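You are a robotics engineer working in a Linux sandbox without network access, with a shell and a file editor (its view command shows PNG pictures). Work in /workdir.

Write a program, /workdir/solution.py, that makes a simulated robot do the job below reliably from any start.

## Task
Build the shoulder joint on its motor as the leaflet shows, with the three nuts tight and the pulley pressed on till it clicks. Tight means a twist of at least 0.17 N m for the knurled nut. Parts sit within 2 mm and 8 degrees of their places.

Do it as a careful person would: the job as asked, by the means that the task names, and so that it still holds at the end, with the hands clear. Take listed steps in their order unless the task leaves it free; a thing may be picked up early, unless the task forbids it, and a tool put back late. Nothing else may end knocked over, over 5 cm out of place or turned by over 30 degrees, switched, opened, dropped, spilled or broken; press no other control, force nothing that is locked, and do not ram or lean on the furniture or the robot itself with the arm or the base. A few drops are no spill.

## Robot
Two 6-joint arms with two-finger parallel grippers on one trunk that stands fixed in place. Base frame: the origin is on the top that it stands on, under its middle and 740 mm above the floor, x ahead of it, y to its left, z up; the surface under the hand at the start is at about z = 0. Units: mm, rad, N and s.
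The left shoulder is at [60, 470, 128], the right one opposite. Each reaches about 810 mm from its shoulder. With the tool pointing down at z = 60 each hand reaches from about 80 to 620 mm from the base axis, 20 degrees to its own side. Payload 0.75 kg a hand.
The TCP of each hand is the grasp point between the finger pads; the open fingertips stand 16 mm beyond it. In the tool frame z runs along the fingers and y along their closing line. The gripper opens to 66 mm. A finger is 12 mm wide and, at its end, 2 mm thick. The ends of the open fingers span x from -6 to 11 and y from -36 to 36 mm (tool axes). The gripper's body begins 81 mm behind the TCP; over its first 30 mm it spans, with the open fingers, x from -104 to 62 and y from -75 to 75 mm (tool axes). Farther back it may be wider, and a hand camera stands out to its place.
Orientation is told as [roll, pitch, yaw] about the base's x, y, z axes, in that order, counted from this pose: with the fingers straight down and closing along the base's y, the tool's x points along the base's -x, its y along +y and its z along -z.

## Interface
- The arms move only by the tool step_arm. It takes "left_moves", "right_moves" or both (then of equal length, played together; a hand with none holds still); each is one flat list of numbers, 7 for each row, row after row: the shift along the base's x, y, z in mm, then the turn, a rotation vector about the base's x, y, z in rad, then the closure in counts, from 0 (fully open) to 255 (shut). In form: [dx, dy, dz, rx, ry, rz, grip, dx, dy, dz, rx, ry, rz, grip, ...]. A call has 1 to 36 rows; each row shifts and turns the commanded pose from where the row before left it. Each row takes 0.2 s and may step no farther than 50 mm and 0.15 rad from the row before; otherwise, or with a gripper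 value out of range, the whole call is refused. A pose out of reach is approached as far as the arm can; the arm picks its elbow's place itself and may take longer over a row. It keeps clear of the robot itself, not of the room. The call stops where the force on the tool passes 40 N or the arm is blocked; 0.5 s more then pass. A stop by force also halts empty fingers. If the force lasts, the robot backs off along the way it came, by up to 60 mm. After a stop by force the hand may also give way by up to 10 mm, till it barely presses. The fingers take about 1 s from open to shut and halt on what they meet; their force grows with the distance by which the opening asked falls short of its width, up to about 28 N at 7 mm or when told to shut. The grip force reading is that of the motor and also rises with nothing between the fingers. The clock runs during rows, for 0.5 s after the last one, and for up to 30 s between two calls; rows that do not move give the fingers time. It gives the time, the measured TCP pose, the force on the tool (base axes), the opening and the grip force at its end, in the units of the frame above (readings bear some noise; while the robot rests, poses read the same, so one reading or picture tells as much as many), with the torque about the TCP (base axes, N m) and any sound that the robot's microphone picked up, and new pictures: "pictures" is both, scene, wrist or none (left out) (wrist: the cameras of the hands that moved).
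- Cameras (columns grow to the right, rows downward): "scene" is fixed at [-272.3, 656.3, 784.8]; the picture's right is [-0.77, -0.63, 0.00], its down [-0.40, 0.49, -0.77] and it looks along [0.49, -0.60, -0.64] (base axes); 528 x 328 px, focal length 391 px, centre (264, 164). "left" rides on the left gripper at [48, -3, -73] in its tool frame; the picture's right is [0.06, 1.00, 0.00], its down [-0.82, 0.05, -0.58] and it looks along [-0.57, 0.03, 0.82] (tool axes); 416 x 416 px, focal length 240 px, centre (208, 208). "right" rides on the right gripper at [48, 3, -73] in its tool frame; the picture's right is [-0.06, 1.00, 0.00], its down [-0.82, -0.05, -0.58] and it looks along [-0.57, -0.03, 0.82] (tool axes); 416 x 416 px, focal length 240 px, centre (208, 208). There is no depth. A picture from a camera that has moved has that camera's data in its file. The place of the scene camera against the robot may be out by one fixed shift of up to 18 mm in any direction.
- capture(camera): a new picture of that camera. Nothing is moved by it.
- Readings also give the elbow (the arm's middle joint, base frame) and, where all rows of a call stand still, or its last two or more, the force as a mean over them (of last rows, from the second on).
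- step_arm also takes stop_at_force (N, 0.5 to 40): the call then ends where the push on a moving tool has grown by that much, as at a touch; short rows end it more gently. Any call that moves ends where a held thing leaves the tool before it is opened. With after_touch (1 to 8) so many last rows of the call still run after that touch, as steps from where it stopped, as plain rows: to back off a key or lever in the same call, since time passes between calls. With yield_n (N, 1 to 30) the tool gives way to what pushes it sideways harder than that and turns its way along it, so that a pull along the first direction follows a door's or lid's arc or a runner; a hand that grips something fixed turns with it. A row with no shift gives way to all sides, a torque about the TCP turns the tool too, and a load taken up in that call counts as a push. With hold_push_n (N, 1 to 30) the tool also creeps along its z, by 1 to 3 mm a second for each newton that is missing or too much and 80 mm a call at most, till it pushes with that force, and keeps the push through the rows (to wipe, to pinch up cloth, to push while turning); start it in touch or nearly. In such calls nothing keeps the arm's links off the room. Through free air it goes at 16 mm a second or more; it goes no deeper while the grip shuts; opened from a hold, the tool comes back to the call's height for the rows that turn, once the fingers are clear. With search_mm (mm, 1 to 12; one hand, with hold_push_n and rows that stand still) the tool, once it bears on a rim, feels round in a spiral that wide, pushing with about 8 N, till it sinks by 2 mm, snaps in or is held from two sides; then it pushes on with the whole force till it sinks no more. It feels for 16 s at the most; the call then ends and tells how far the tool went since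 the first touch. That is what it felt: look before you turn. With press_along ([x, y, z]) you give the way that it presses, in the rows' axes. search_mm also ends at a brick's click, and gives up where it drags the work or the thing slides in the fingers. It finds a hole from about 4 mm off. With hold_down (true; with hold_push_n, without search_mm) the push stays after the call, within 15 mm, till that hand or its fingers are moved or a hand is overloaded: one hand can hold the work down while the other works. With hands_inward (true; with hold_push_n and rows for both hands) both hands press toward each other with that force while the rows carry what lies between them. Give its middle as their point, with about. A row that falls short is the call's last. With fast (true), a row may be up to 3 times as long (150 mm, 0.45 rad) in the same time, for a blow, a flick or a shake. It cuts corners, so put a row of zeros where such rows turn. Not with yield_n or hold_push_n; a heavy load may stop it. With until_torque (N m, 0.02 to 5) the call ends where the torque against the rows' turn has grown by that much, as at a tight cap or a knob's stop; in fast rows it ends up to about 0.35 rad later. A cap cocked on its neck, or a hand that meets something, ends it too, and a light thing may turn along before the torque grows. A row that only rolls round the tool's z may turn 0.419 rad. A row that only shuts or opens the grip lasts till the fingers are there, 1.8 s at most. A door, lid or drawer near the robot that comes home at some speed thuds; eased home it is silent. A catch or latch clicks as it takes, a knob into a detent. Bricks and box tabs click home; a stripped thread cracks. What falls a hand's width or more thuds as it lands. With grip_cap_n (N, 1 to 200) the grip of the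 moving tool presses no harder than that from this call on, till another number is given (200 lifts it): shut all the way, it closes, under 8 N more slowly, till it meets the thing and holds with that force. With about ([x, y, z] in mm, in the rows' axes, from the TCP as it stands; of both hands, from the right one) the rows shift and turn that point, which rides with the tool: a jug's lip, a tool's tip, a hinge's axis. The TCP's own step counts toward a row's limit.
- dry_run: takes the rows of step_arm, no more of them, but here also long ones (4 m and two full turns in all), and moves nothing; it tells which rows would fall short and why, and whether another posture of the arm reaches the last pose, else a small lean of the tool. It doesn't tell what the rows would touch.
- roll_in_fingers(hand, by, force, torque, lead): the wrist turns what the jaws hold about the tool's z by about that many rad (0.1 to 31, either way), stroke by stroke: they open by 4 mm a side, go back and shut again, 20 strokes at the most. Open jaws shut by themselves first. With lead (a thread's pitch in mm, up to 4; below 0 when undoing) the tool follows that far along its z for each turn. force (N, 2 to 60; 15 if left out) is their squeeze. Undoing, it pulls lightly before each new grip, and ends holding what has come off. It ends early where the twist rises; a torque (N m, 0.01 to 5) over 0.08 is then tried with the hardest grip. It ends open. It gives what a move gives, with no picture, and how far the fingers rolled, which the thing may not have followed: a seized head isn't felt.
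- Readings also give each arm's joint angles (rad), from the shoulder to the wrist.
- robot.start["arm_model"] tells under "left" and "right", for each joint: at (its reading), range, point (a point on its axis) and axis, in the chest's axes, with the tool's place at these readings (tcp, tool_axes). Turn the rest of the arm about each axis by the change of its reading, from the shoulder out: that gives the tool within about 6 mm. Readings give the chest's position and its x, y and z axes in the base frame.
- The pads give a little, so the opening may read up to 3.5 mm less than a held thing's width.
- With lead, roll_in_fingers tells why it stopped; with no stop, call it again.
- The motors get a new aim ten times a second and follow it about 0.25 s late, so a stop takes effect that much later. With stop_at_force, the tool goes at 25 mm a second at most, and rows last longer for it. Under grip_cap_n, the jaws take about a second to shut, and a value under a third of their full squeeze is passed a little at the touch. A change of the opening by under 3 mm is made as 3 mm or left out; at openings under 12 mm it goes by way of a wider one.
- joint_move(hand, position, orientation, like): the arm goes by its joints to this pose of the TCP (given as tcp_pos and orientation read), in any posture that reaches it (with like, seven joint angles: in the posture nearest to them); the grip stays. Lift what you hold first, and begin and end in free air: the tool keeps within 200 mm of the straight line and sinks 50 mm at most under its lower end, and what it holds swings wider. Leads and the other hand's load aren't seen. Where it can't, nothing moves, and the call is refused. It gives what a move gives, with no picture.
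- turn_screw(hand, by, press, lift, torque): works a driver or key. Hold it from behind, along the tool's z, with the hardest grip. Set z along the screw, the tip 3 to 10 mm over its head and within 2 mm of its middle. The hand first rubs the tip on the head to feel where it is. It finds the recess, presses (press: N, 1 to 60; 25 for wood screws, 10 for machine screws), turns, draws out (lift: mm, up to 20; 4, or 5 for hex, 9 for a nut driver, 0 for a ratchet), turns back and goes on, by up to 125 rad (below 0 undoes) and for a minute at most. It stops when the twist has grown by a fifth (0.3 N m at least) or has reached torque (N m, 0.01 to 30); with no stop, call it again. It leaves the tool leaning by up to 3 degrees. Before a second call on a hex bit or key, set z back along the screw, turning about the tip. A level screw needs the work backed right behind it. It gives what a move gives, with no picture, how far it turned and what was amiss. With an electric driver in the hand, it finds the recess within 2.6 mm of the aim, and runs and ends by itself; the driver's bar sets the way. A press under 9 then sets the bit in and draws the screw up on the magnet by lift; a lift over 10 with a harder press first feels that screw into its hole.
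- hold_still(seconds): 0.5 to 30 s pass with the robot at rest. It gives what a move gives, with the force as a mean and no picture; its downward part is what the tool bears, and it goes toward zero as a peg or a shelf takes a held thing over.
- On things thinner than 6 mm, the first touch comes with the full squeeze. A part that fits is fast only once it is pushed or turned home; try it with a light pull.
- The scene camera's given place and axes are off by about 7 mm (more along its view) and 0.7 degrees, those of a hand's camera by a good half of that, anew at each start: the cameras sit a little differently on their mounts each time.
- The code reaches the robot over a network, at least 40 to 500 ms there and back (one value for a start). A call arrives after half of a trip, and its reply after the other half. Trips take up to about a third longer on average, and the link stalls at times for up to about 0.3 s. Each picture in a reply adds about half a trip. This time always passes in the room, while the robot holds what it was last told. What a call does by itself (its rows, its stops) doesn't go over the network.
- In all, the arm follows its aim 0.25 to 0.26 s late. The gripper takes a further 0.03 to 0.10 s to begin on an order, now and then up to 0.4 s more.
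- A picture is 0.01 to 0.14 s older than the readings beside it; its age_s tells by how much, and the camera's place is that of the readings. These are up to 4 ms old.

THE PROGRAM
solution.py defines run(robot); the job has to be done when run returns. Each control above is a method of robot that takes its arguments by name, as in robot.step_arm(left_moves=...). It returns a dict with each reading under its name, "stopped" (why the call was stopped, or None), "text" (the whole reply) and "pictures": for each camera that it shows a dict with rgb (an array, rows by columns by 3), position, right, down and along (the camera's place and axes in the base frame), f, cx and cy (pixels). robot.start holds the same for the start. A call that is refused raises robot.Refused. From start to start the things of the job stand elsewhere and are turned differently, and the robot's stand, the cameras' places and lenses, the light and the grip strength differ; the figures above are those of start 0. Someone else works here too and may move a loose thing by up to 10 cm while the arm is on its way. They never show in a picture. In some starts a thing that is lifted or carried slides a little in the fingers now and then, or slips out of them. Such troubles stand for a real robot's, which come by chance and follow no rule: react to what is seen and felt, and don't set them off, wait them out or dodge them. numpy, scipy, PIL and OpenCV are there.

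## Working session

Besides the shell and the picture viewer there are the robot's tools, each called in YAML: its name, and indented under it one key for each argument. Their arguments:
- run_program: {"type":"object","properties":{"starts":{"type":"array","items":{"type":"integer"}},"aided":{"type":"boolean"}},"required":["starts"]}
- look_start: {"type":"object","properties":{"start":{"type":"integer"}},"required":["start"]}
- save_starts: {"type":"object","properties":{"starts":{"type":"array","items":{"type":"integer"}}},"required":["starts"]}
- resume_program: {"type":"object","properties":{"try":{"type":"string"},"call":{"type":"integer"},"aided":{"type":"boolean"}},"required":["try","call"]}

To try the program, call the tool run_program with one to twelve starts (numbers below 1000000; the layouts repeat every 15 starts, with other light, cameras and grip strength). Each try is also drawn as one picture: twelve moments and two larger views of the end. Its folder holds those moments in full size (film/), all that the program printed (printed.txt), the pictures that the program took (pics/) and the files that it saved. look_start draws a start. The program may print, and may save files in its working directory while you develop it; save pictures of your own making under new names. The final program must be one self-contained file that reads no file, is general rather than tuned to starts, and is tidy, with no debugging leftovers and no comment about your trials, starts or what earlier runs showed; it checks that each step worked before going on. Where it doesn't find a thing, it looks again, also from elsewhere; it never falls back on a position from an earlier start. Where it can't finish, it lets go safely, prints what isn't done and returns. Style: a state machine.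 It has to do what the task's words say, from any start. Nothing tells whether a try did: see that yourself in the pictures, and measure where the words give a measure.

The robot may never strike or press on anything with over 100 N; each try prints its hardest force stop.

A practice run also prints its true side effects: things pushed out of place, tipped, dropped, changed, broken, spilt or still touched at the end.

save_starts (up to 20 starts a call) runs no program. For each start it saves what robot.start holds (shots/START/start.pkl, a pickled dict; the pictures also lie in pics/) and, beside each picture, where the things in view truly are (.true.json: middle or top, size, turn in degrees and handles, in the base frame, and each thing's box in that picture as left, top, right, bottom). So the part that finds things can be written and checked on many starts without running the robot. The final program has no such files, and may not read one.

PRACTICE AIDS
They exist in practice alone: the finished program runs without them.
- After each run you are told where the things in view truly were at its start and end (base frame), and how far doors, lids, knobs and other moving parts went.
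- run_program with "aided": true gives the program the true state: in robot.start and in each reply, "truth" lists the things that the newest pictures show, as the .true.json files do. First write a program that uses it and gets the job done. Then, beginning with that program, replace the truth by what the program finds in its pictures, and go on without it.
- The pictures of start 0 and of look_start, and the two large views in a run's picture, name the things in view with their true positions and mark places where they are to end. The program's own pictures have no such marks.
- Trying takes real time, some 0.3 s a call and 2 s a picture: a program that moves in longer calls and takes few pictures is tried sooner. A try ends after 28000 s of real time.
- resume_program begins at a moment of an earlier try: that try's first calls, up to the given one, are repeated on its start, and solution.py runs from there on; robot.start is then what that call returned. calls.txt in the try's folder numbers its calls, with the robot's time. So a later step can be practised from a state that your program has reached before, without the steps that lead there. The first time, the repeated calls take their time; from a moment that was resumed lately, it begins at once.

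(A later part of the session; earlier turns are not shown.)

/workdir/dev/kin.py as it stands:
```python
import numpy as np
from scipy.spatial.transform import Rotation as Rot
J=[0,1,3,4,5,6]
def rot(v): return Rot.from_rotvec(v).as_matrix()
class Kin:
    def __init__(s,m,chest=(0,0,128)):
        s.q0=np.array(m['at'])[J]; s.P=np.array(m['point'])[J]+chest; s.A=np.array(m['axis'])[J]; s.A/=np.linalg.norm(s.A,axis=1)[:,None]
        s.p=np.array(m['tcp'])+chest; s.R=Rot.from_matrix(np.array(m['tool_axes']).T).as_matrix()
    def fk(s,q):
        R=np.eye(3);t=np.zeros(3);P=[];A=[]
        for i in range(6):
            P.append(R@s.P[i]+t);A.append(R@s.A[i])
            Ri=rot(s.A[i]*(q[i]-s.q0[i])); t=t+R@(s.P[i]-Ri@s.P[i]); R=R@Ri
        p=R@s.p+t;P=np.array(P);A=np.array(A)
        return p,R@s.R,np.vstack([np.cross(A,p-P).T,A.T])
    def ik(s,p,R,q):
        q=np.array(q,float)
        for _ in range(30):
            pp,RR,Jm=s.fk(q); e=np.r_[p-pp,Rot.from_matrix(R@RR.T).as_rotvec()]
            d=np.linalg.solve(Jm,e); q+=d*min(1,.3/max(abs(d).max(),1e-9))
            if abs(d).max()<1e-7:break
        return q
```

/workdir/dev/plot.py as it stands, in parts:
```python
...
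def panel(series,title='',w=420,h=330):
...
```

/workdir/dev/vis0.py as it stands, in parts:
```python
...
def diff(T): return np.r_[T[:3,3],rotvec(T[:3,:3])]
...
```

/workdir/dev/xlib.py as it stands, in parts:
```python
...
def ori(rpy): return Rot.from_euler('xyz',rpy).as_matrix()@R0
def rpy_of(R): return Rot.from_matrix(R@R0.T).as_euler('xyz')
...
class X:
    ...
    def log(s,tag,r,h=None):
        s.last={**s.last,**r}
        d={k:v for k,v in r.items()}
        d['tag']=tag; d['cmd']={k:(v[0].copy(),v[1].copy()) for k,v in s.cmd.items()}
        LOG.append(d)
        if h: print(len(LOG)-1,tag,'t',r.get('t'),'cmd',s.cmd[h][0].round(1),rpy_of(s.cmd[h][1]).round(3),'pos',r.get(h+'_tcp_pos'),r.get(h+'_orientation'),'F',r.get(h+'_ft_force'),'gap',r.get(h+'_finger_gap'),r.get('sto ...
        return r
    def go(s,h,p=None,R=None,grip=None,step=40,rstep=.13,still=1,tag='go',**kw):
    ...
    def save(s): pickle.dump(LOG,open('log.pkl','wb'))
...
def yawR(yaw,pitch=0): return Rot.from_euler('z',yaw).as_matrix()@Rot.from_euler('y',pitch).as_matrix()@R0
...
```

```bash
cd /workdir/dev; sed -i "s/        if h: print(len(LOG)-1/        if h and VERB: print(len(LOG)-1/; s/^LOG=\[\]/LOG=[];VERB=0/" xlib.py; cat > e4.py <<'EOF'
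def run(robot):
    x=X(robot); rng=np.random.default_rng(1)
    try:
        for h,sg in (('left',-1),('right',1)):
            K=Kin(robot.start['arm_model'][h])
            p=np.array([230,-250*sg,200.]);R=yawR(0.9*sg)
            r=robot.joint_move(hand=h,position=list(p),orientation=list(rpy_of(R)));x.cmd[h]=(p,R);x.log('jm',r,h)
            if h=='left': print(r['text'][-300:])
            x.go(h,tag='id'+h)
            for c,yaw in (([180,0,135],1.3*sg),([60,-210*sg,110],1.5*sg),([290,-150*sg,80],1.0*sg)):
                x.go(h,np.array(c)+[0,0,40],yawR(yaw),tag='id'+h)
                x.go(h,c,tag='id'+h)
                q0=K.ik(*x.cmd[h],np.array(x.last[h+'_joint angles'])[J])
                for i in range(16):
                    q=q0+rng.choice([-1,1],6)*rng.uniform(.5,1,6)*[.015,.025,.025,.02,.02,.02]
                    p,R,_=K.fk(q); x.go(h,p,R,still=0,tag='id'+h)
                    if i%4==3:
                        for k in range(3): x.go(h,still=0,tag='id'+h)
                x.go(h,np.array(c)+[0,0,60],yawR(yaw),tag='id'+h)
            x.go(h,[230,-250*sg,200],yawR(0.9*sg))
    finally:
        x.save()
EOF
cat xlib.py kin.py e4.py > ../solution.py
```

```text
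(no output)
```

run_program:
  starts: [1,8,4]

```text
start 1: the program ran to its end; ended at 174 s after 192 calls; force stops 0; side effects: none; picture: runs/006_start1/film.png
truly, at the start (base frame, mm): shoulder motor middle [175.0, -12.0, 43.0], turned -65.0 degrees; brass roller middle [66.0, 324.0, 19.0], turned -101.0 degrees; brass roller middle [56.0, 275.0, 19.0], turned -101.0 degrees; brass roller middle [46.0, 226.0, 19.0], turned -101.0 degrees; brass roller middle [37.0, 176.0, 19.0], turned -101.0 degrees; brass roller middle [115.0, 314.0, 19.0], turned -101.0 degrees; brass roller middle [105.0, 265.0, 19.0], turned -101.0 degrees; spacer sleeve middle [95.0, 216.0, 23.0], turned -101.0 degrees; spacer sleeve middle [86.0, 167.0, 23.0], turned -101.0 degrees; spacer sleeve middle [164.0, 305.0, 23.0], turned -101.0 degrees; nylon washer middle [135.0, 157.0, 17.0], turned -101.0 degrees; orange cam middle [292.0, 107.0, 5.0], turned -117.0 degrees; orange lobed disc middle [16.0, -144.0, 5.0], turned -103.0 degrees; blue cam middle [294.0, 174.0, 5.0], turned -75.0 degrees; blue lobed disc middle [126.0, -265.0, 5.0], turned -95.0 degrees; output hub middle [5.0, -318.0, 27.0], turned -89.0 degrees
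truly, at the end (base frame, mm): shoulder motor middle [175.0, -12.0, 43.0], turned -65.0 degrees; brass roller middle [66.0, 324.0, 19.0], turned -101.0 degrees; brass roller middle [56.0, 275.0, 19.0], turned -101.0 degrees; brass roller middle [46.0, 226.0, 19.0], turned -101.0 degrees; brass roller middle [37.0, 176.0, 19.0], turned -101.0 degrees; brass roller middle [115.0, 314.0, 19.0], turned -101.0 degrees; brass roller middle [105.0, 265.0, 19.0], turned -101.0 degrees; spacer sleeve middle [95.0, 216.0, 23.0], turned -101.0 degrees; spacer sleeve middle [86.0, 167.0, 23.0], turned -101.0 degrees; spacer sleeve middle [164.0, 305.0, 23.0], turned -101.0 degrees; nylon washer middle [135.0, 157.0, 17.0], turned -101.0 degrees; orange cam middle [292.0, 107.0, 5.0], turned -117.0 degrees; orange lobed disc middle [16.0, -144.0, 5.0], turned -103.0 degrees; blue cam middle [294.0, 174.0, 5.0], turned -75.0 degrees; blue lobed disc middle [126.0, -265.0, 5.0], turned -95.0 degrees; output hub middle [5.0, -318.0, 27.0], turned -89.0 degrees
.5, 0.5, 1.7]
right_ft_torque: [-0.06, -0.03, -0.04]
right_finger_gap: 66.0
right_gripper_force: 0.1
right_joint angles: [0.648, -0.087, 0.0, 1.346, 0.0, 1.901, 0.644]
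right_elbow: [87.0, -450.0, 431.9]
chest position: [0.0, 0.1, 127.9]
chest axes: [[1.0, 0.0, 0.0], [0.0, 1.0, 0.0], [0.0, 0.0, 1.0]]

start 8: the program ran to its end; ended at 233 s after 192 calls; force stops 0; side effects: none; picture: runs/006_start8/film.png
truly, at the start (base frame, mm): shoulder motor middle [179.0, 50.0, 43.0], turned -77.0 degrees; brass roller middle [-11.0, 329.0, 19.0], turned -84.0 degrees; brass roller middle [-6.0, 280.0, 19.0], turned -84.0 degrees; brass roller middle [-1.0, 230.0, 19.0], turned -84.0 degrees; brass roller middle [4.0, 180.0, 19.0], turned -84.0 degrees; brass roller middle [39.0, 334.0, 19.0], turned -84.0 degrees; brass roller middle [44.0, 285.0, 19.0], turned -84.0 degrees; spacer sleeve middle [49.0, 235.0, 23.0], turned -84.0 degrees; spacer sleeve middle [54.0, 185.0, 23.0], turned -84.0 degrees; spacer sleeve middle [89.0, 339.0, 23.0], turned -84.0 degrees; nylon washer middle [103.0, 190.0, 17.0], turned -84.0 degrees; orange cam middle [229.0, 187.0, 5.0], turned -106.0 degrees; orange lobed disc middle [36.0, -116.0, 5.0], turned -87.0 degrees; blue cam middle [295.0, 253.0, 5.0], turned -83.0 degrees; blue lobed disc middle [95.0, -254.0, 5.0], turned -91.0 degrees; output hub middle [166.0, -343.0, 27.0], turned -71.0 degrees
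truly, at the end (base frame, mm): shoulder motor middle [179.0, 50.0, 43.0], turned -77.0 degrees; brass roller middle [-11.0, 329.0, 19.0], turned -84.0 degrees; brass roller middle [-6.0, 280.0, 19.0], turned -84.0 degrees; brass roller middle [-1.0, 230.0, 19.0], turned -84.0 degrees; brass roller middle [4.0, 180.0, 19.0], turned -84.0 degrees; brass roller middle [39.0, 334.0, 19.0], turned -84.0 degrees; brass roller middle [44.0, 285.0, 19.0], turned -84.0 degrees; spacer sleeve middle [49.0, 235.0, 23.0], turned -84.0 degrees; spacer sleeve middle [54.0, 185.0, 23.0], turned -84.0 degrees; spacer sleeve middle [89.0, 339.0, 23.0], turned -84.0 degrees; nylon washer middle [103.0, 190.0, 17.0], turned -84.0 degrees; orange cam middle [300.0, 125.0, 5.0], turned -81.0 degrees; orange lobed disc middle [36.0, -116.0, 5.0], turned -87.0 degrees; blue cam middle [295.0, 253.0, 5.0], turned -83.0 degrees; blue lobed disc middle [95.0, -254.0, 5.0], turned -91.0 degrees; output hub middle [166.0, -343.0, 27.0], turned -71.0 degrees
2.0, 2.0, 1.1]
right_ft_torque: [-0.01, 0.06, 0.01]
right_finger_gap: 66.0
right_gripper_force: 0.2
right_joint angles: [0.899, 0.236, 0.0, 1.267, 0.002, 1.66, 0.892]
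right_elbow: [140.0, -370.0, 406.0]
chest position: [0.0, 0.1, 127.9]
chest axes: [[1.0, 0.0, 0.0], [0.0, 1.0, 0.0], [0.0, 0.0, 1.0]]

start 4: the program ran to its end; ended at 165 s after 192 calls; force stops 0; side effects: none; picture: runs/006_start4/film.png
truly, at the start (base frame, mm): shoulder motor middle [143.0, 10.0, 43.0], turned -85.0 degrees; brass roller middle [18.0, 288.0, 19.0], turned -68.0 degrees; brass roller middle [37.0, 242.0, 19.0], turned -68.0 degrees; brass roller middle [56.0, 195.0, 19.0], turned -68.0 degrees; brass roller middle [75.0, 149.0, 19.0], turned -68.0 degrees; brass roller middle [65.0, 307.0, 19.0], turned -68.0 degrees; brass roller middle [84.0, 261.0, 19.0], turned -68.0 degrees; spacer sleeve middle [103.0, 214.0, 23.0], turned -68.0 degrees; spacer sleeve middle [122.0, 168.0, 23.0], turned -68.0 degrees; spacer sleeve middle [111.0, 326.0, 23.0], turned -68.0 degrees; nylon washer middle [168.0, 187.0, 17.0], turned -68.0 degrees; orange cam middle [230.0, 125.0, 5.0], turned -123.0 degrees; orange lobed disc middle [7.0, -92.0, 5.0], turned -96.0 degrees; blue cam middle [237.0, 208.0, 5.0], turned -88.0 degrees; blue lobed disc middle [50.0, -260.0, 5.0], turned -90.0 degrees; output hub middle [108.0, -333.0, 27.0], turned -81.0 degrees
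truly, at the end (base frame, mm): shoulder motor middle [143.0, 10.0, 43.0], turned -85.0 degrees; brass roller middle [18.0, 288.0, 19.0], turned -68.0 degrees; brass roller middle [37.0, 242.0, 19.0], turned -68.0 degrees; brass roller middle [56.0, 195.0, 19.0], turned -68.0 degrees; brass roller middle [75.0, 149.0, 19.0], turned -68.0 degrees; brass roller middle [65.0, 307.0, 19.0], turned -68.0 degrees; brass roller middle [84.0, 261.0, 19.0], turned -68.0 degrees; spacer sleeve middle [103.0, 214.0, 23.0], turned -68.0 degrees; spacer sleeve middle [122.0, 168.0, 23.0], turned -68.0 degrees; spacer sleeve middle [111.0, 326.0, 23.0], turned -68.0 degrees; nylon washer middle [168.0, 187.0, 17.0], turned -68.0 degrees; orange cam middle [230.0, 125.0, 5.0], turned -123.0 degrees; orange lobed disc middle [7.0, -92.0, 5.0], turned -96.0 degrees; blue cam middle [237.0, 208.0, 5.0], turned -88.0 degrees; blue lobed disc middle [50.0, -260.0, 5.0], turned -90.0 degrees; output hub middle [108.0, -333.0, 27.0], turned -81.0 degrees
 -1.2, -2.1]
right_ft_torque: [0.04, -0.1, -0.01]
right_finger_gap: 66.0
right_gripper_force: 0.1
right_joint angles: [0.656, -0.073, 0.0, 1.454, -0.002, 1.78, 0.653]
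right_elbow: [90.0, -447.0, 432.1]
chest position: [0.2, -0.1, 128.1]
chest axes: [[1.0, 0.0, 0.0], [0.0, 1.0, 0.0], [0.0, 0.0, 1.0]]
```

```bash
cd /workdir/dev; cat > a9.py <<'EOF'
import pickle,numpy as np,sys
from kin import *; from xlib import *; import plot
np.set_printoptions(precision=1,suppress=True,linewidth=200)
ps=[]
for s,h in ((1,'left'),(1,'right'),(8,'left'),(4,'left'),(8,'right'),(4,'right')):
    st=pickle.load(open(f'../shots/{s}/start.pkl','rb'))
    L=pickle.load(open(f'../runs/006_start{s}/log.pkl','rb'))
    K=Kin(st['arm_model'][h])
    S=[r for r in L if r['tag']=='id'+h]
    if any('reach' in r['text'] for r in S): print('reach')
    q=np.array([K.ik(np.array(r[h+'_tcp_pos']),ori(r[h+'_orientation']),np.array(r[h+'_joint angles'])[J]) for r in S])
    qc=np.array([K.ik(*r['cmd'][h],qq) for r,qq in zip(S,q)])
    tau=np.array([(K.fk(qq)[2]*np.array([1e-3]*3+[1]*3)[:,None]).T@np.r_[r[h+'_ft_force'],r[h+'_ft_torque']] for r,qq in zip(S,q)])
    e=1e3*(qc-q);dq=np.r_[np.zeros((1,6)),np.diff(q,axis=0)]*1e3;t=np.arange(len(S))
    for k in range(3):
        sl=slice(3+31*k,31+31*k)
        up=[np.median(e[sl,i][dq[sl,i]>6]) for i in range(6)];dn=[np.median(e[sl,i][dq[sl,i]<-6]) for i in range(6)]
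        kp=np.array([np.polyfit(e[sl,i]/1e3,tau[sl,i],1) for i in range(6)])
        print(s,h,k,'half',(np.array(up)-dn)/2,'mid',(np.array(up)+dn)/2,'kp',kp[:,0],'e0',-1e3*kp[:,1]/kp[:,0])
    if len(ps)<12:
      for i in (0,1,2,4):
        ps.append(plot.panel([(t,e[:,i],6,'-'),(t[dq[:,i]>6],e[dq[:,i]>6,i],0,'.'),(t[dq[:,i]<-6],e[dq[:,i]<-6,i],2,'.')],f'{s} {h} joint {i}'))
plot.save(ps,4)
EOF
python3 a9.py
```

```text
1 left 0 half [ 3.5 13.3  8.3  3.4  3.   4.2] mid [  0.3 -21.6  -8.4   0.3  -1.8  -0.5] kp [ -73.   -34.2 -175.4   -4.5  -70.4  -15.1] e0 [  2.  -16.8  -6.2   1.6  -2.5  -0.1]
1 left 1 half [5.1 7.8 9.5 3.8 3.7 4.4] mid [ 3.6 -6.5 -9.5  0.2 -1.5  5.2] kp [ -26.4  -26.2 -182.4   -6.2  -18.6   -7.7] e0 [  2.3   5.7 -10.3   5.4  -6.1   5.8]
1 left 2 half [ 3.4 11.2  7.8  2.7 -1.   1.5] mid [  1.3 -17.1  -6.2  -0.8  -0.6   3.9] kp [ -20.   -18.3 -189.7  -23.6   16.    -2.7] e0 [  0.6   3.2  -5.   -1.4 -26.5   2.9]
1 right 0 half [ 5.2 13.3  7.3  2.5  5.1  5.2] mid [ -0.5 -21.1 -11.    1.1   1.3   0. ] kp [-40.1 -56.1 -45.   -2.  -74.7 -14.4] e0 [  2.8 -17.  -10.2   0.    0.8  -0.6]
1 right 1 half [ 5.9  6.5 10.8  2.3  2.2  5.5] mid [ 7.8 -8.9 -9.2 -0.6 -0.4  5.1] kp [ -37.1  -15.3 -163.7   -0.3  225.    -8.9] e0 [ 6.7  8.4 -7.6 71.  -0.8  7. ]
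1 right 2 half [ 2.5 10.7 11.   3.5  3.1  2.5] mid [  5.3 -17.7  -5.8  -0.7  -2.4   4.4] kp [ -45.2  -62.  -203.   -16.1   28.9   -5.5] e0 [  4.8 -12.2  -5.9  -1.2   5.    7.5]
8 left 0 half [ 6.  12.1  8.7  3.7  5.3  5.4] mid [  0.7 -21.6  -9.5   0.9  -0.1   0.9] kp [ -39.6  -36.3 -198.1    7.1  -87.7  -11.6] e0 [  1.  -21.2  -8.4   8.2  -0.8   0.5]
8 left 1 half [ 4.6  6.8 11.   3.8  2.   5.6] mid [  2.6  -6.3 -11.4   0.5   1.1   2. ] kp [ -31.5  -25.4 -166.6   14.8   56.3  -10.6] e0 [ 3.7  2.4 -9.4 -2.4  1.2  3.9]
8 left 2 half [ 4.1 12.5  9.9  4.1  2.8  6. ] mid [  3.3 -18.9  -8.    0.    1.2   3.8] kp [ -34.3  -13.  -218.1  -42.1  -24.3  -11. ] e0 [ 1.1 10.6 -4.5 -0.2 28.   3.6]
4 left 0 half [ 4.2 13.6  1.1  3.6  6.1  6.9] mid [  1.1 -17.7 -13.2   0.5   3.4   1.4] kp [ -57.   -32.8 -192.2    5.6  -83.   -15. ] e0 [  1.5 -15.1 -13.1  10.6   4.7   1.3]
4 left 1 half [4.7 7.2 8.  3.9 2.4 3.8] mid [ 0.4 -8.2 -8.4 -0.4 -1.6  0.3] kp [ -31.4  -41.3 -190.5   20.2    1.1   -7.8] e0 [ -0.8   0.2 -10.1  -0.7  80.9   4.8]
4 left 2 half [ 5.2 10.9  8.   1.5  3.7  5.2] mid [  1.5 -16.8  -6.8   0.3  -2.4   2.6] kp [ -17.5  -29.4 -254.2  -16.2  -66.9  -12.2] e0 [ 1.1 -1.2 -4.8 -0.9  3.8  3.4]
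8 right 0 half [ 3.9 13.2  8.1  2.6 -1.5  6.2] mid [  0.9 -19.  -10.3  -0.6   0.6  -0.3] kp [ -42.8  -51.2 -118.1  -12.5  108.1  -10.1] e0 [  1.1 -16.7 -11.2   0.1   3.7   2. ]
8 right 1 half [ 8.1  6.9 10.3  3.9  2.9  6. ] mid [  5.3  -8.1 -10.4   0.1   1.7   3.4] kp [ -32.4  -17.4 -155.1    2.    39.4  -10.8] e0 [ 5.2  9.3 -7.4  0.7 -8.4  3.4]
8 right 2 half [ 4.2 12.4 10.8  2.2  1.9  5.4] mid [  0.2 -16.3  -5.5   1.1  -3.5  -1.4] kp [ -27.6  -48.8 -162.2  -26.7   16.8  -10.6] e0 [ 2.6 -9.5 -5.8  2.9 12.4 -0.9]
4 right 0 half [ 5.9 10.9  5.6  2.  -0.6  6.3] mid [  1.2 -21.6 -12.6   0.1   1.6  -0.1] kp [ -31.5  -51.7  -85.5   -1.3 -170.2  -15.3] e0 [  0.6 -12.5  -3.9  -9.7   2.6  -0.1]
4 right 1 half [5.1 7.9 9.3 3.8 2.9 7.7] mid [ 4.8 -9.4 -9.3 -1.  -0.1  4.9] kp [ -30.7  -25.4 -172.5  -12.2   65.   -12.7] e0 [ 5.8  5.4 -7.7  3.5 -3.9  4.2]
4 right 2 half [ 5.6 11.4 11.1  2.8  3.1  3.9] mid [  3.1 -18.5  -7.7   1.   -0.8   3.9] kp [ -30.6  -56.3 -164.4  -20.2   64.4  -12.1] e0 [  4.  -10.8  -7.9   0.7   2.5   3.8]
```

View /workdir/tmp/m.png

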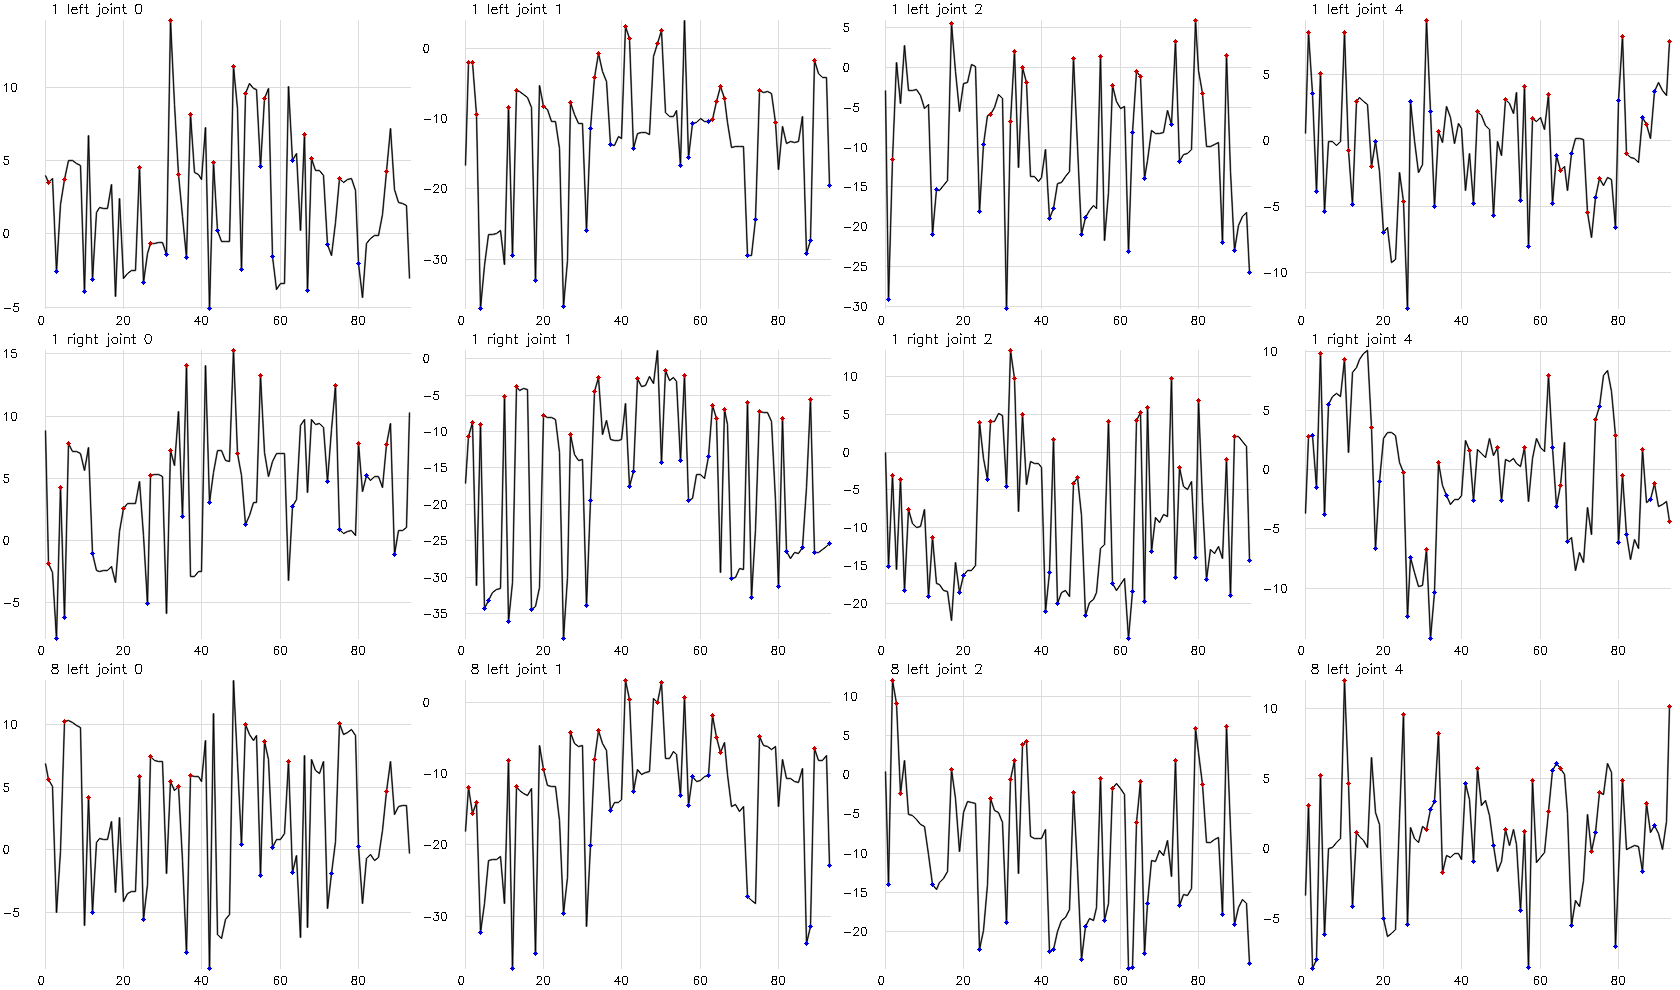

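```bash
cd /workdir/dev; cat > a10.py <<'EOF'
import pickle,numpy as np,sys
from kin import *; from xlib import *; import plot
np.set_printoptions(precision=1,suppress=True,linewidth=200,formatter={'float':lambda x:'%6.1f'%x})
for s,h in ((1,'right'),):
    st=pickle.load(open(f'../shots/{s}/start.pkl','rb'))
    L=pickle.load(open(f'../runs/006_start{s}/log.pkl','rb'))
    K=Kin(st['arm_model'][h])
    S=[r for r in L if r['tag']=='id'+h]
    qj=np.array([np.array(r[h+'_joint angles'])[J] for r in S])
    q=np.array([K.ik(np.array(r[h+'_tcp_pos']),ori(r[h+'_orientation']),np.array(r[h+'_joint angles'])[J]) for r in S])
    qc=np.array([K.ik(*r['cmd'][h],qq) for r,qq in zip(S,q)])
    tau=np.array([(K.fk(qq)[2]*np.array([1e-3]*3+[1]*3)[:,None]).T@np.r_[r[h+'_ft_force'],r[h+'_ft_torque']] for r,qq in zip(S,q)])
    e=1e3*(qc-q);dq=np.r_[np.zeros((1,6)),np.diff(q,axis=0)]*1e3
    for i in range(2,31): print('%2d'%i,'dq',dq[i],'e',e[i],'tau*10',tau[i]*10)
    print(1e3*(q-qj).std(0))
EOF
python3 a10.py
```

```text
 2 dq [   0.7    6.5  107.9   -0.4 -128.4   -1.0] e [  -2.6   -8.8   -3.1    1.8    2.9   -5.8] tau*10 [  -2.2  -13.5  -12.1   -1.4   -2.5    0.3]
 3 dq [  -6.5   -1.1   -2.6    8.7   -9.6    1.4] e [  -7.8  -31.1  -15.5    4.1   -1.5    4.2] tau*10 [   2.9   16.1   10.4    0.3    1.2   -1.0]
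 4 dq [  12.5   20.8   21.0   12.1   21.2  -14.7] e [   4.3   -9.1   -3.7    0.2    9.8   -4.7] tau*10 [   1.4  -16.5  -13.7    0.4   -3.5    0.7]
 5 dq [ -15.6  -10.6  -20.2   -2.8  -24.2   -0.7] e [  -6.2  -34.4  -18.3   -0.7   -3.8   -1.9] tau*10 [   2.1   20.6   13.6    1.7    1.6    0.6]
 6 dq [   8.8   -9.3   22.1    3.0   -9.7   -7.7] e [   7.8  -33.1   -7.6   -2.1    5.5   -1.8] tau*10 [  -5.3   -2.7  -32.1   -2.4  -24.7    0.4]
 7 dq [   0.7   -1.1    1.8    0.0   -0.7    0.7] e [   7.1  -32.1   -9.4   -2.1    6.2   -2.4] tau*10 [  -1.5   -4.6  -33.6   -0.9  -24.9    0.2]
 8 dq [  -0.0   -0.3    0.6   -0.0   -0.2   -1.1] e [   7.2  -31.7  -10.0   -2.1    6.4   -1.4] tau*10 [   7.3   -3.9  -31.2    3.3  -23.1    0.5]
 9 dq [   0.2   -0.1   -0.1    0.0    0.2    0.2] e [   7.0  -31.6   -9.9   -2.1    6.2   -1.6] tau*10 [  -1.3   -3.0  -29.0   -0.2  -21.9    0.8]
10 dq [   1.2   18.5    4.4   -0.7   35.6   29.9] e [   5.6   -5.2   -7.6    0.4    9.3    5.2] tau*10 [  -1.9  -12.7  -10.1   -1.8   -2.2   -0.9]
11 dq [   2.8   -7.1  -26.9  -28.3    1.7  -26.1] e [   7.5  -36.1  -19.0   -0.4    1.4   -5.6] tau*10 [  -2.0   17.1   10.1    0.5   -1.2    0.8]
12 dq [ -17.2   -4.7   31.7   -0.3   -4.1   -8.1] e [  -1.0  -30.8  -11.4   -2.0    8.2    2.6] tau*10 [  -2.1   -4.0  -33.6   -1.2  -25.1    0.5]
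13 dq [  -0.5   11.1    0.2   14.2   -4.3   -0.1] e [  -2.4   -3.9  -17.4    6.2    8.6    3.0] tau*10 [   3.4   -9.0   -2.9    0.5    3.2   -0.9]
14 dq [   0.1    0.6    0.1    0.0   -0.7    0.0] e [  -2.5   -4.4  -17.5    6.2    9.3    2.9] tau*10 [   2.9   -9.0   -2.0    0.2    3.9   -0.9]
15 dq [  -0.1   -0.3    0.8   -0.0   -0.5   -0.1] e [  -2.4   -4.1  -18.3    6.2    9.8    3.0] tau*10 [   3.1   -3.1    1.6    0.2    3.6   -1.2]
16 dq [  -0.0    0.1    0.2    0.0   -0.3   -0.0] e [  -2.4   -4.2  -18.5    6.2   10.1    3.0] tau*10 [   0.2   -9.8   -0.7   -0.9    5.0   -0.7]
17 dq [  -0.0   -7.8   -0.4  -16.0    8.2    3.7] e [  -2.1  -34.4  -22.3   -1.8    3.5   -0.4] tau*10 [   4.6   19.6   11.3    2.7   -1.7    0.2]
18 dq [   0.3   -5.1   -3.7   27.4  -17.8   30.0] e [  -3.4  -34.0  -14.7   -0.6   -6.6    5.4] tau*10 [   2.9   22.4   17.0    0.1    3.4   -1.0]
19 dq [  -0.8   -0.9  -32.4  -27.7   -7.8    0.8] e [   0.8  -31.4  -18.6   -1.9   -1.0   -0.8] tau*10 [  -1.0   19.5   16.9    0.1    4.5   -0.6]
20 dq [  18.9   20.7   -8.1   28.5    2.8  -24.8] e [   2.6   -7.8  -16.3    3.7    2.6   -7.5] tau*10 [   0.6    1.6   16.3   -0.4   13.4    0.5]
21 dq [  -0.4    0.2   -0.7    4.0   -0.5   -4.9] e [   3.0   -8.0  -15.7   -0.3    3.1   -2.6] tau*10 [   1.9    3.9   19.6    0.6   14.1    0.6]
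22 dq [   0.0    0.0    0.0    0.0    0.0    0.0] e [   3.0   -8.0  -15.7   -0.3    3.1   -2.6] tau*10 [  -0.9    6.9   20.2   -0.8   12.8    0.9]
23 dq [   0.0    0.4   -0.6   -0.0    0.2    0.1] e [   2.9   -8.4  -15.0   -0.3    2.9   -2.6] tau*10 [  -5.2    6.4   21.3   -2.7   14.0    0.5]
24 dq [   0.8    1.6   25.3   -2.0   -2.3   24.0] e [   4.7  -12.8    3.9   -0.4    0.6    3.8] tau*10 [  -3.0  -11.0   -7.5   -1.7   -1.2   -0.7]
25 dq [   0.5  -18.8    1.3   -0.6   29.4    3.1] e [   0.4  -38.4   -0.8   -1.3   -0.2    0.6] tau*10 [  -0.8    4.6   -9.6   -1.3  -10.9   -0.4]
26 dq [ -11.3    0.8  -36.4  -31.8  -12.7  -17.9] e [  -5.1  -30.0   -3.6   -1.1  -12.4   -8.9] tau*10 [   8.9   17.2   24.2    4.7   12.1    0.5]
27 dq [   8.5   17.5   32.5    0.4  -13.0   -2.4] e [   5.2  -10.4    4.1   -1.3   -7.4   -3.7] tau*10 [   2.1   -6.6    4.7    1.1    6.7    0.3]
28 dq [  -0.1    2.7    0.0   -0.0    1.3   -2.1] e [   5.3  -13.1    4.1   -1.2   -8.7   -1.5] tau*10 [  -5.6   -3.9    6.4   -2.3    7.2    0.1]
29 dq [  -0.0    0.8   -1.0    0.0    1.2   -0.0] e [   5.3  -14.0    5.0   -1.2   -9.8   -1.5] tau*10 [  -0.4   -5.1    8.6    0.3    9.7    0.4]
30 dq [   0.2   -0.1    0.2    0.0   -0.1    0.2] e [   5.1  -13.9    4.9   -1.3   -9.8   -1.7] tau*10 [  -1.4   -6.5    2.8   -0.5    5.6   -0.1]
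[   0.7    0.8    0.9    0.8    1.1    1.1]
```

```bash
cd /workdir/dev; cat > a11.py <<'EOF'
import pickle,numpy as np,sys
from kin import *; from xlib import *; import plot
np.set_printoptions(precision=2,suppress=True,linewidth=200,formatter={'float':lambda x:'%6.2f'%x})
D=[]
for s,h in ((1,'left'),(1,'right'),(8,'left'),(4,'left'),(8,'right'),(4,'right')):
    st=pickle.load(open(f'../shots/{s}/start.pkl','rb'))
    L=pickle.load(open(f'../runs/006_start{s}/log.pkl','rb'))
    K=Kin(st['arm_model'][h])
    S=[r for r in L if r['tag']=='id'+h]
    q=np.array([K.ik(np.array(r[h+'_tcp_pos']),ori(r[h+'_orientation']),np.array(r[h+'_joint angles'])[J]) for r in S])
    qc=np.array([K.ik(*r['cmd'][h],qq) for r,qq in zip(S,q)])
    e=1e3*(qc-q);dq=np.r_[np.zeros((1,6)),np.diff(q,axis=0)]*1e3;dc=np.r_[np.zeros((1,6)),np.diff(qc,axis=0)]*1e3
    D.append((e,dq,dc))
for k in range(3):
  sl=slice(3+31*k,31+31*k)
  for i in range(6):
    e,dq,dc=[np.vstack([d[j][sl] for d in D]) for j in range(3)];ok=abs(dq[:,i])>5
    base=np.c_[np.ones(len(e)),np.sign(dq[:,i]),dq[:,i]/10]
    out=[]
    for X in (base,np.c_[base,np.delete(e,i,1)],np.c_[base,np.delete(dc,i,1)]):
        c=np.linalg.lstsq(X[ok],e[ok,i],rcond=None)[0];out.append((c,(e[ok,i]-X[ok]@c).std()))
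    print(k,i,'%.1f %.1f %.1f'%tuple(o[1] for o in out),out[1][0],out[2][0][3:])
EOF
python3 a11.py
```

```text
0 0 1.8 1.7 1.7 [  1.79   7.38  -2.45   0.01   0.05  -0.15   0.02   0.09] [  0.00   0.02  -0.02   0.00  -0.03]
0 1 3.1 2.2 2.9 [-22.50  14.48  -0.66   0.01  -0.16  -0.07   0.26   0.11] [  0.07  -0.02   0.01  -0.02   0.03]
0 2 6.1 3.4 5.7 [ -8.53   9.31  -0.16   0.12   0.05   0.28  -1.03  -0.10] [ -0.05   0.05   0.08  -0.06   0.05]
0 3 2.0 1.9 1.7 [  0.12   3.17  -0.21  -0.12  -0.01   0.01   0.09  -0.10] [ -0.06   0.01  -0.01   0.04  -0.01]
0 4 5.3 4.4 5.1 [ -2.17   0.07   1.43   0.27   0.02  -0.35   0.40   0.07] [  0.06  -0.02  -0.01   0.05   0.01]
0 5 3.1 2.8 2.6 [ -0.30   4.73   0.40   0.02  -0.05   0.11  -0.02   0.20] [ -0.05  -0.01   0.06   0.02  -0.01]
1 0 3.3 2.2 3.2 [  1.29   6.78  -1.18  -0.19   0.06  -0.09   0.40   0.38] [  0.01   0.03  -0.03   0.01   0.02]
1 1 2.6 2.4 2.5 [ -8.67   7.60  -0.44  -0.04  -0.11  -0.07   0.10  -0.07] [ -0.03   0.00  -0.02   0.03   0.01]
1 2 2.8 2.1 2.6 [-10.58   9.52  -0.21  -0.08  -0.16  -0.17  -0.37  -0.01] [ -0.00  -0.05   0.01  -0.01   0.00]
1 3 2.6 2.2 2.5 [  0.09   2.56   0.15  -0.11   0.01  -0.08  -0.15  -0.13] [ -0.04   0.00  -0.02  -0.01  -0.02]
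1 4 2.9 2.7 2.6 [  0.30   1.67   0.28   0.05   0.12  -0.02  -0.04  -0.01] [  0.02   0.05   0.02  -0.03  -0.08]
1 5 4.5 3.5 4.1 [ -0.20   8.07  -1.41   0.35  -0.06  -0.16  -0.25  -0.31] [  0.04   0.01  -0.06  -0.03  -0.09]
2 0 2.7 2.2 2.6 [  2.02   6.65  -1.55  -0.00  -0.02  -0.29   0.11   0.12] [ -0.00  -0.01  -0.00   0.02  -0.03]
2 1 2.2 1.9 2.0 [-17.52  10.54   0.36  -0.12  -0.10  -0.06   0.00  -0.05] [ -0.01  -0.01  -0.00   0.00  -0.04]
2 2 3.7 2.4 3.3 [ -9.89   8.97  -0.03  -0.01  -0.12   0.09  -0.50   0.03] [  0.03  -0.05   0.01  -0.03   0.02]
2 3 2.2 2.1 2.2 [  0.82   2.41   0.18  -0.05  -0.01   0.06  -0.01  -0.12] [  0.01  -0.01   0.01  -0.01  -0.00]
2 4 3.9 3.5 3.8 [ -1.98   0.83   0.79  -0.08   0.03  -0.16   0.33   0.05] [  0.01   0.01  -0.02   0.01  -0.03]
2 5 3.8 3.1 3.5 [  3.31   3.94   0.02   0.26   0.06  -0.06  -0.52   0.11] [ -0.01  -0.01  -0.01  -0.02  -0.06]
```

```bash
cd /workdir/dev; cat > a12.py <<'EOF'
import pickle,numpy as np,sys
from kin import *; from xlib import *; import plot
np.set_printoptions(precision=2,suppress=True,linewidth=200,formatter={'float':lambda x:'%6.2f'%x})
ps=[]
for s,h in ((1,'left'),(1,'right'),(8,'left')):
    st=pickle.load(open(f'../shots/{s}/start.pkl','rb'))
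    L=pickle.load(open(f'../runs/006_start{s}/log.pkl','rb'))
    K=Kin(st['arm_model'][h])
    S=[r for r in L if r['tag']=='id'+h]
    q=np.array([K.ik(np.array(r[h+'_tcp_pos']),ori(r[h+'_orientation']),np.array(r[h+'_joint angles'])[J]) for r in S])
    qc=np.array([K.ik(*r['cmd'][h],qq) for r,qq in zip(S,q)])
    e=1e3*(qc-q);dq=np.r_[np.zeros((1,6)),np.diff(q,axis=0)]*1e3
    Js=np.array([K.fk(qq)[2] for qq in q]);F=np.array([r[h+'_ft_force'] for r in S])
    ep=np.array([r['cmd'][h][0]-r[h+'_tcp_pos'] for r in S]);t=np.arange(len(S))
    ps.append(plot.panel([(t[:32],ep[:32,i],i,'.-') for i in range(3)],'cmd-pos',560))
    ps.append(plot.panel([(t[:32],F[:32,i],i,'.-') for i in range(3)],'F',560))
    w=np.array([5,13,9,3,3,5]);mid=np.array([0,-21,-9,0,0,0])
    hid=[]
    for k in range(32):
        ok=abs(dq[k])>2.5;A=np.linalg.inv(Js[k])[:,:3]*1e3;y=e[k]-mid-w*np.sign(dq[k])
        hid.append(np.linalg.solve(A[ok].T@A[ok]+.3*np.eye(3),A[ok].T@y[ok]) if ok.sum()>3 else [np.nan]*3)
    hid=np.array(hid);ps.append(plot.panel([(t[:32],hid[:,i],i,'.-') for i in range(3)],'hidden',560))
plot.save(ps,3)
EOF
python3 a12.py
```

```text
(no output)
```

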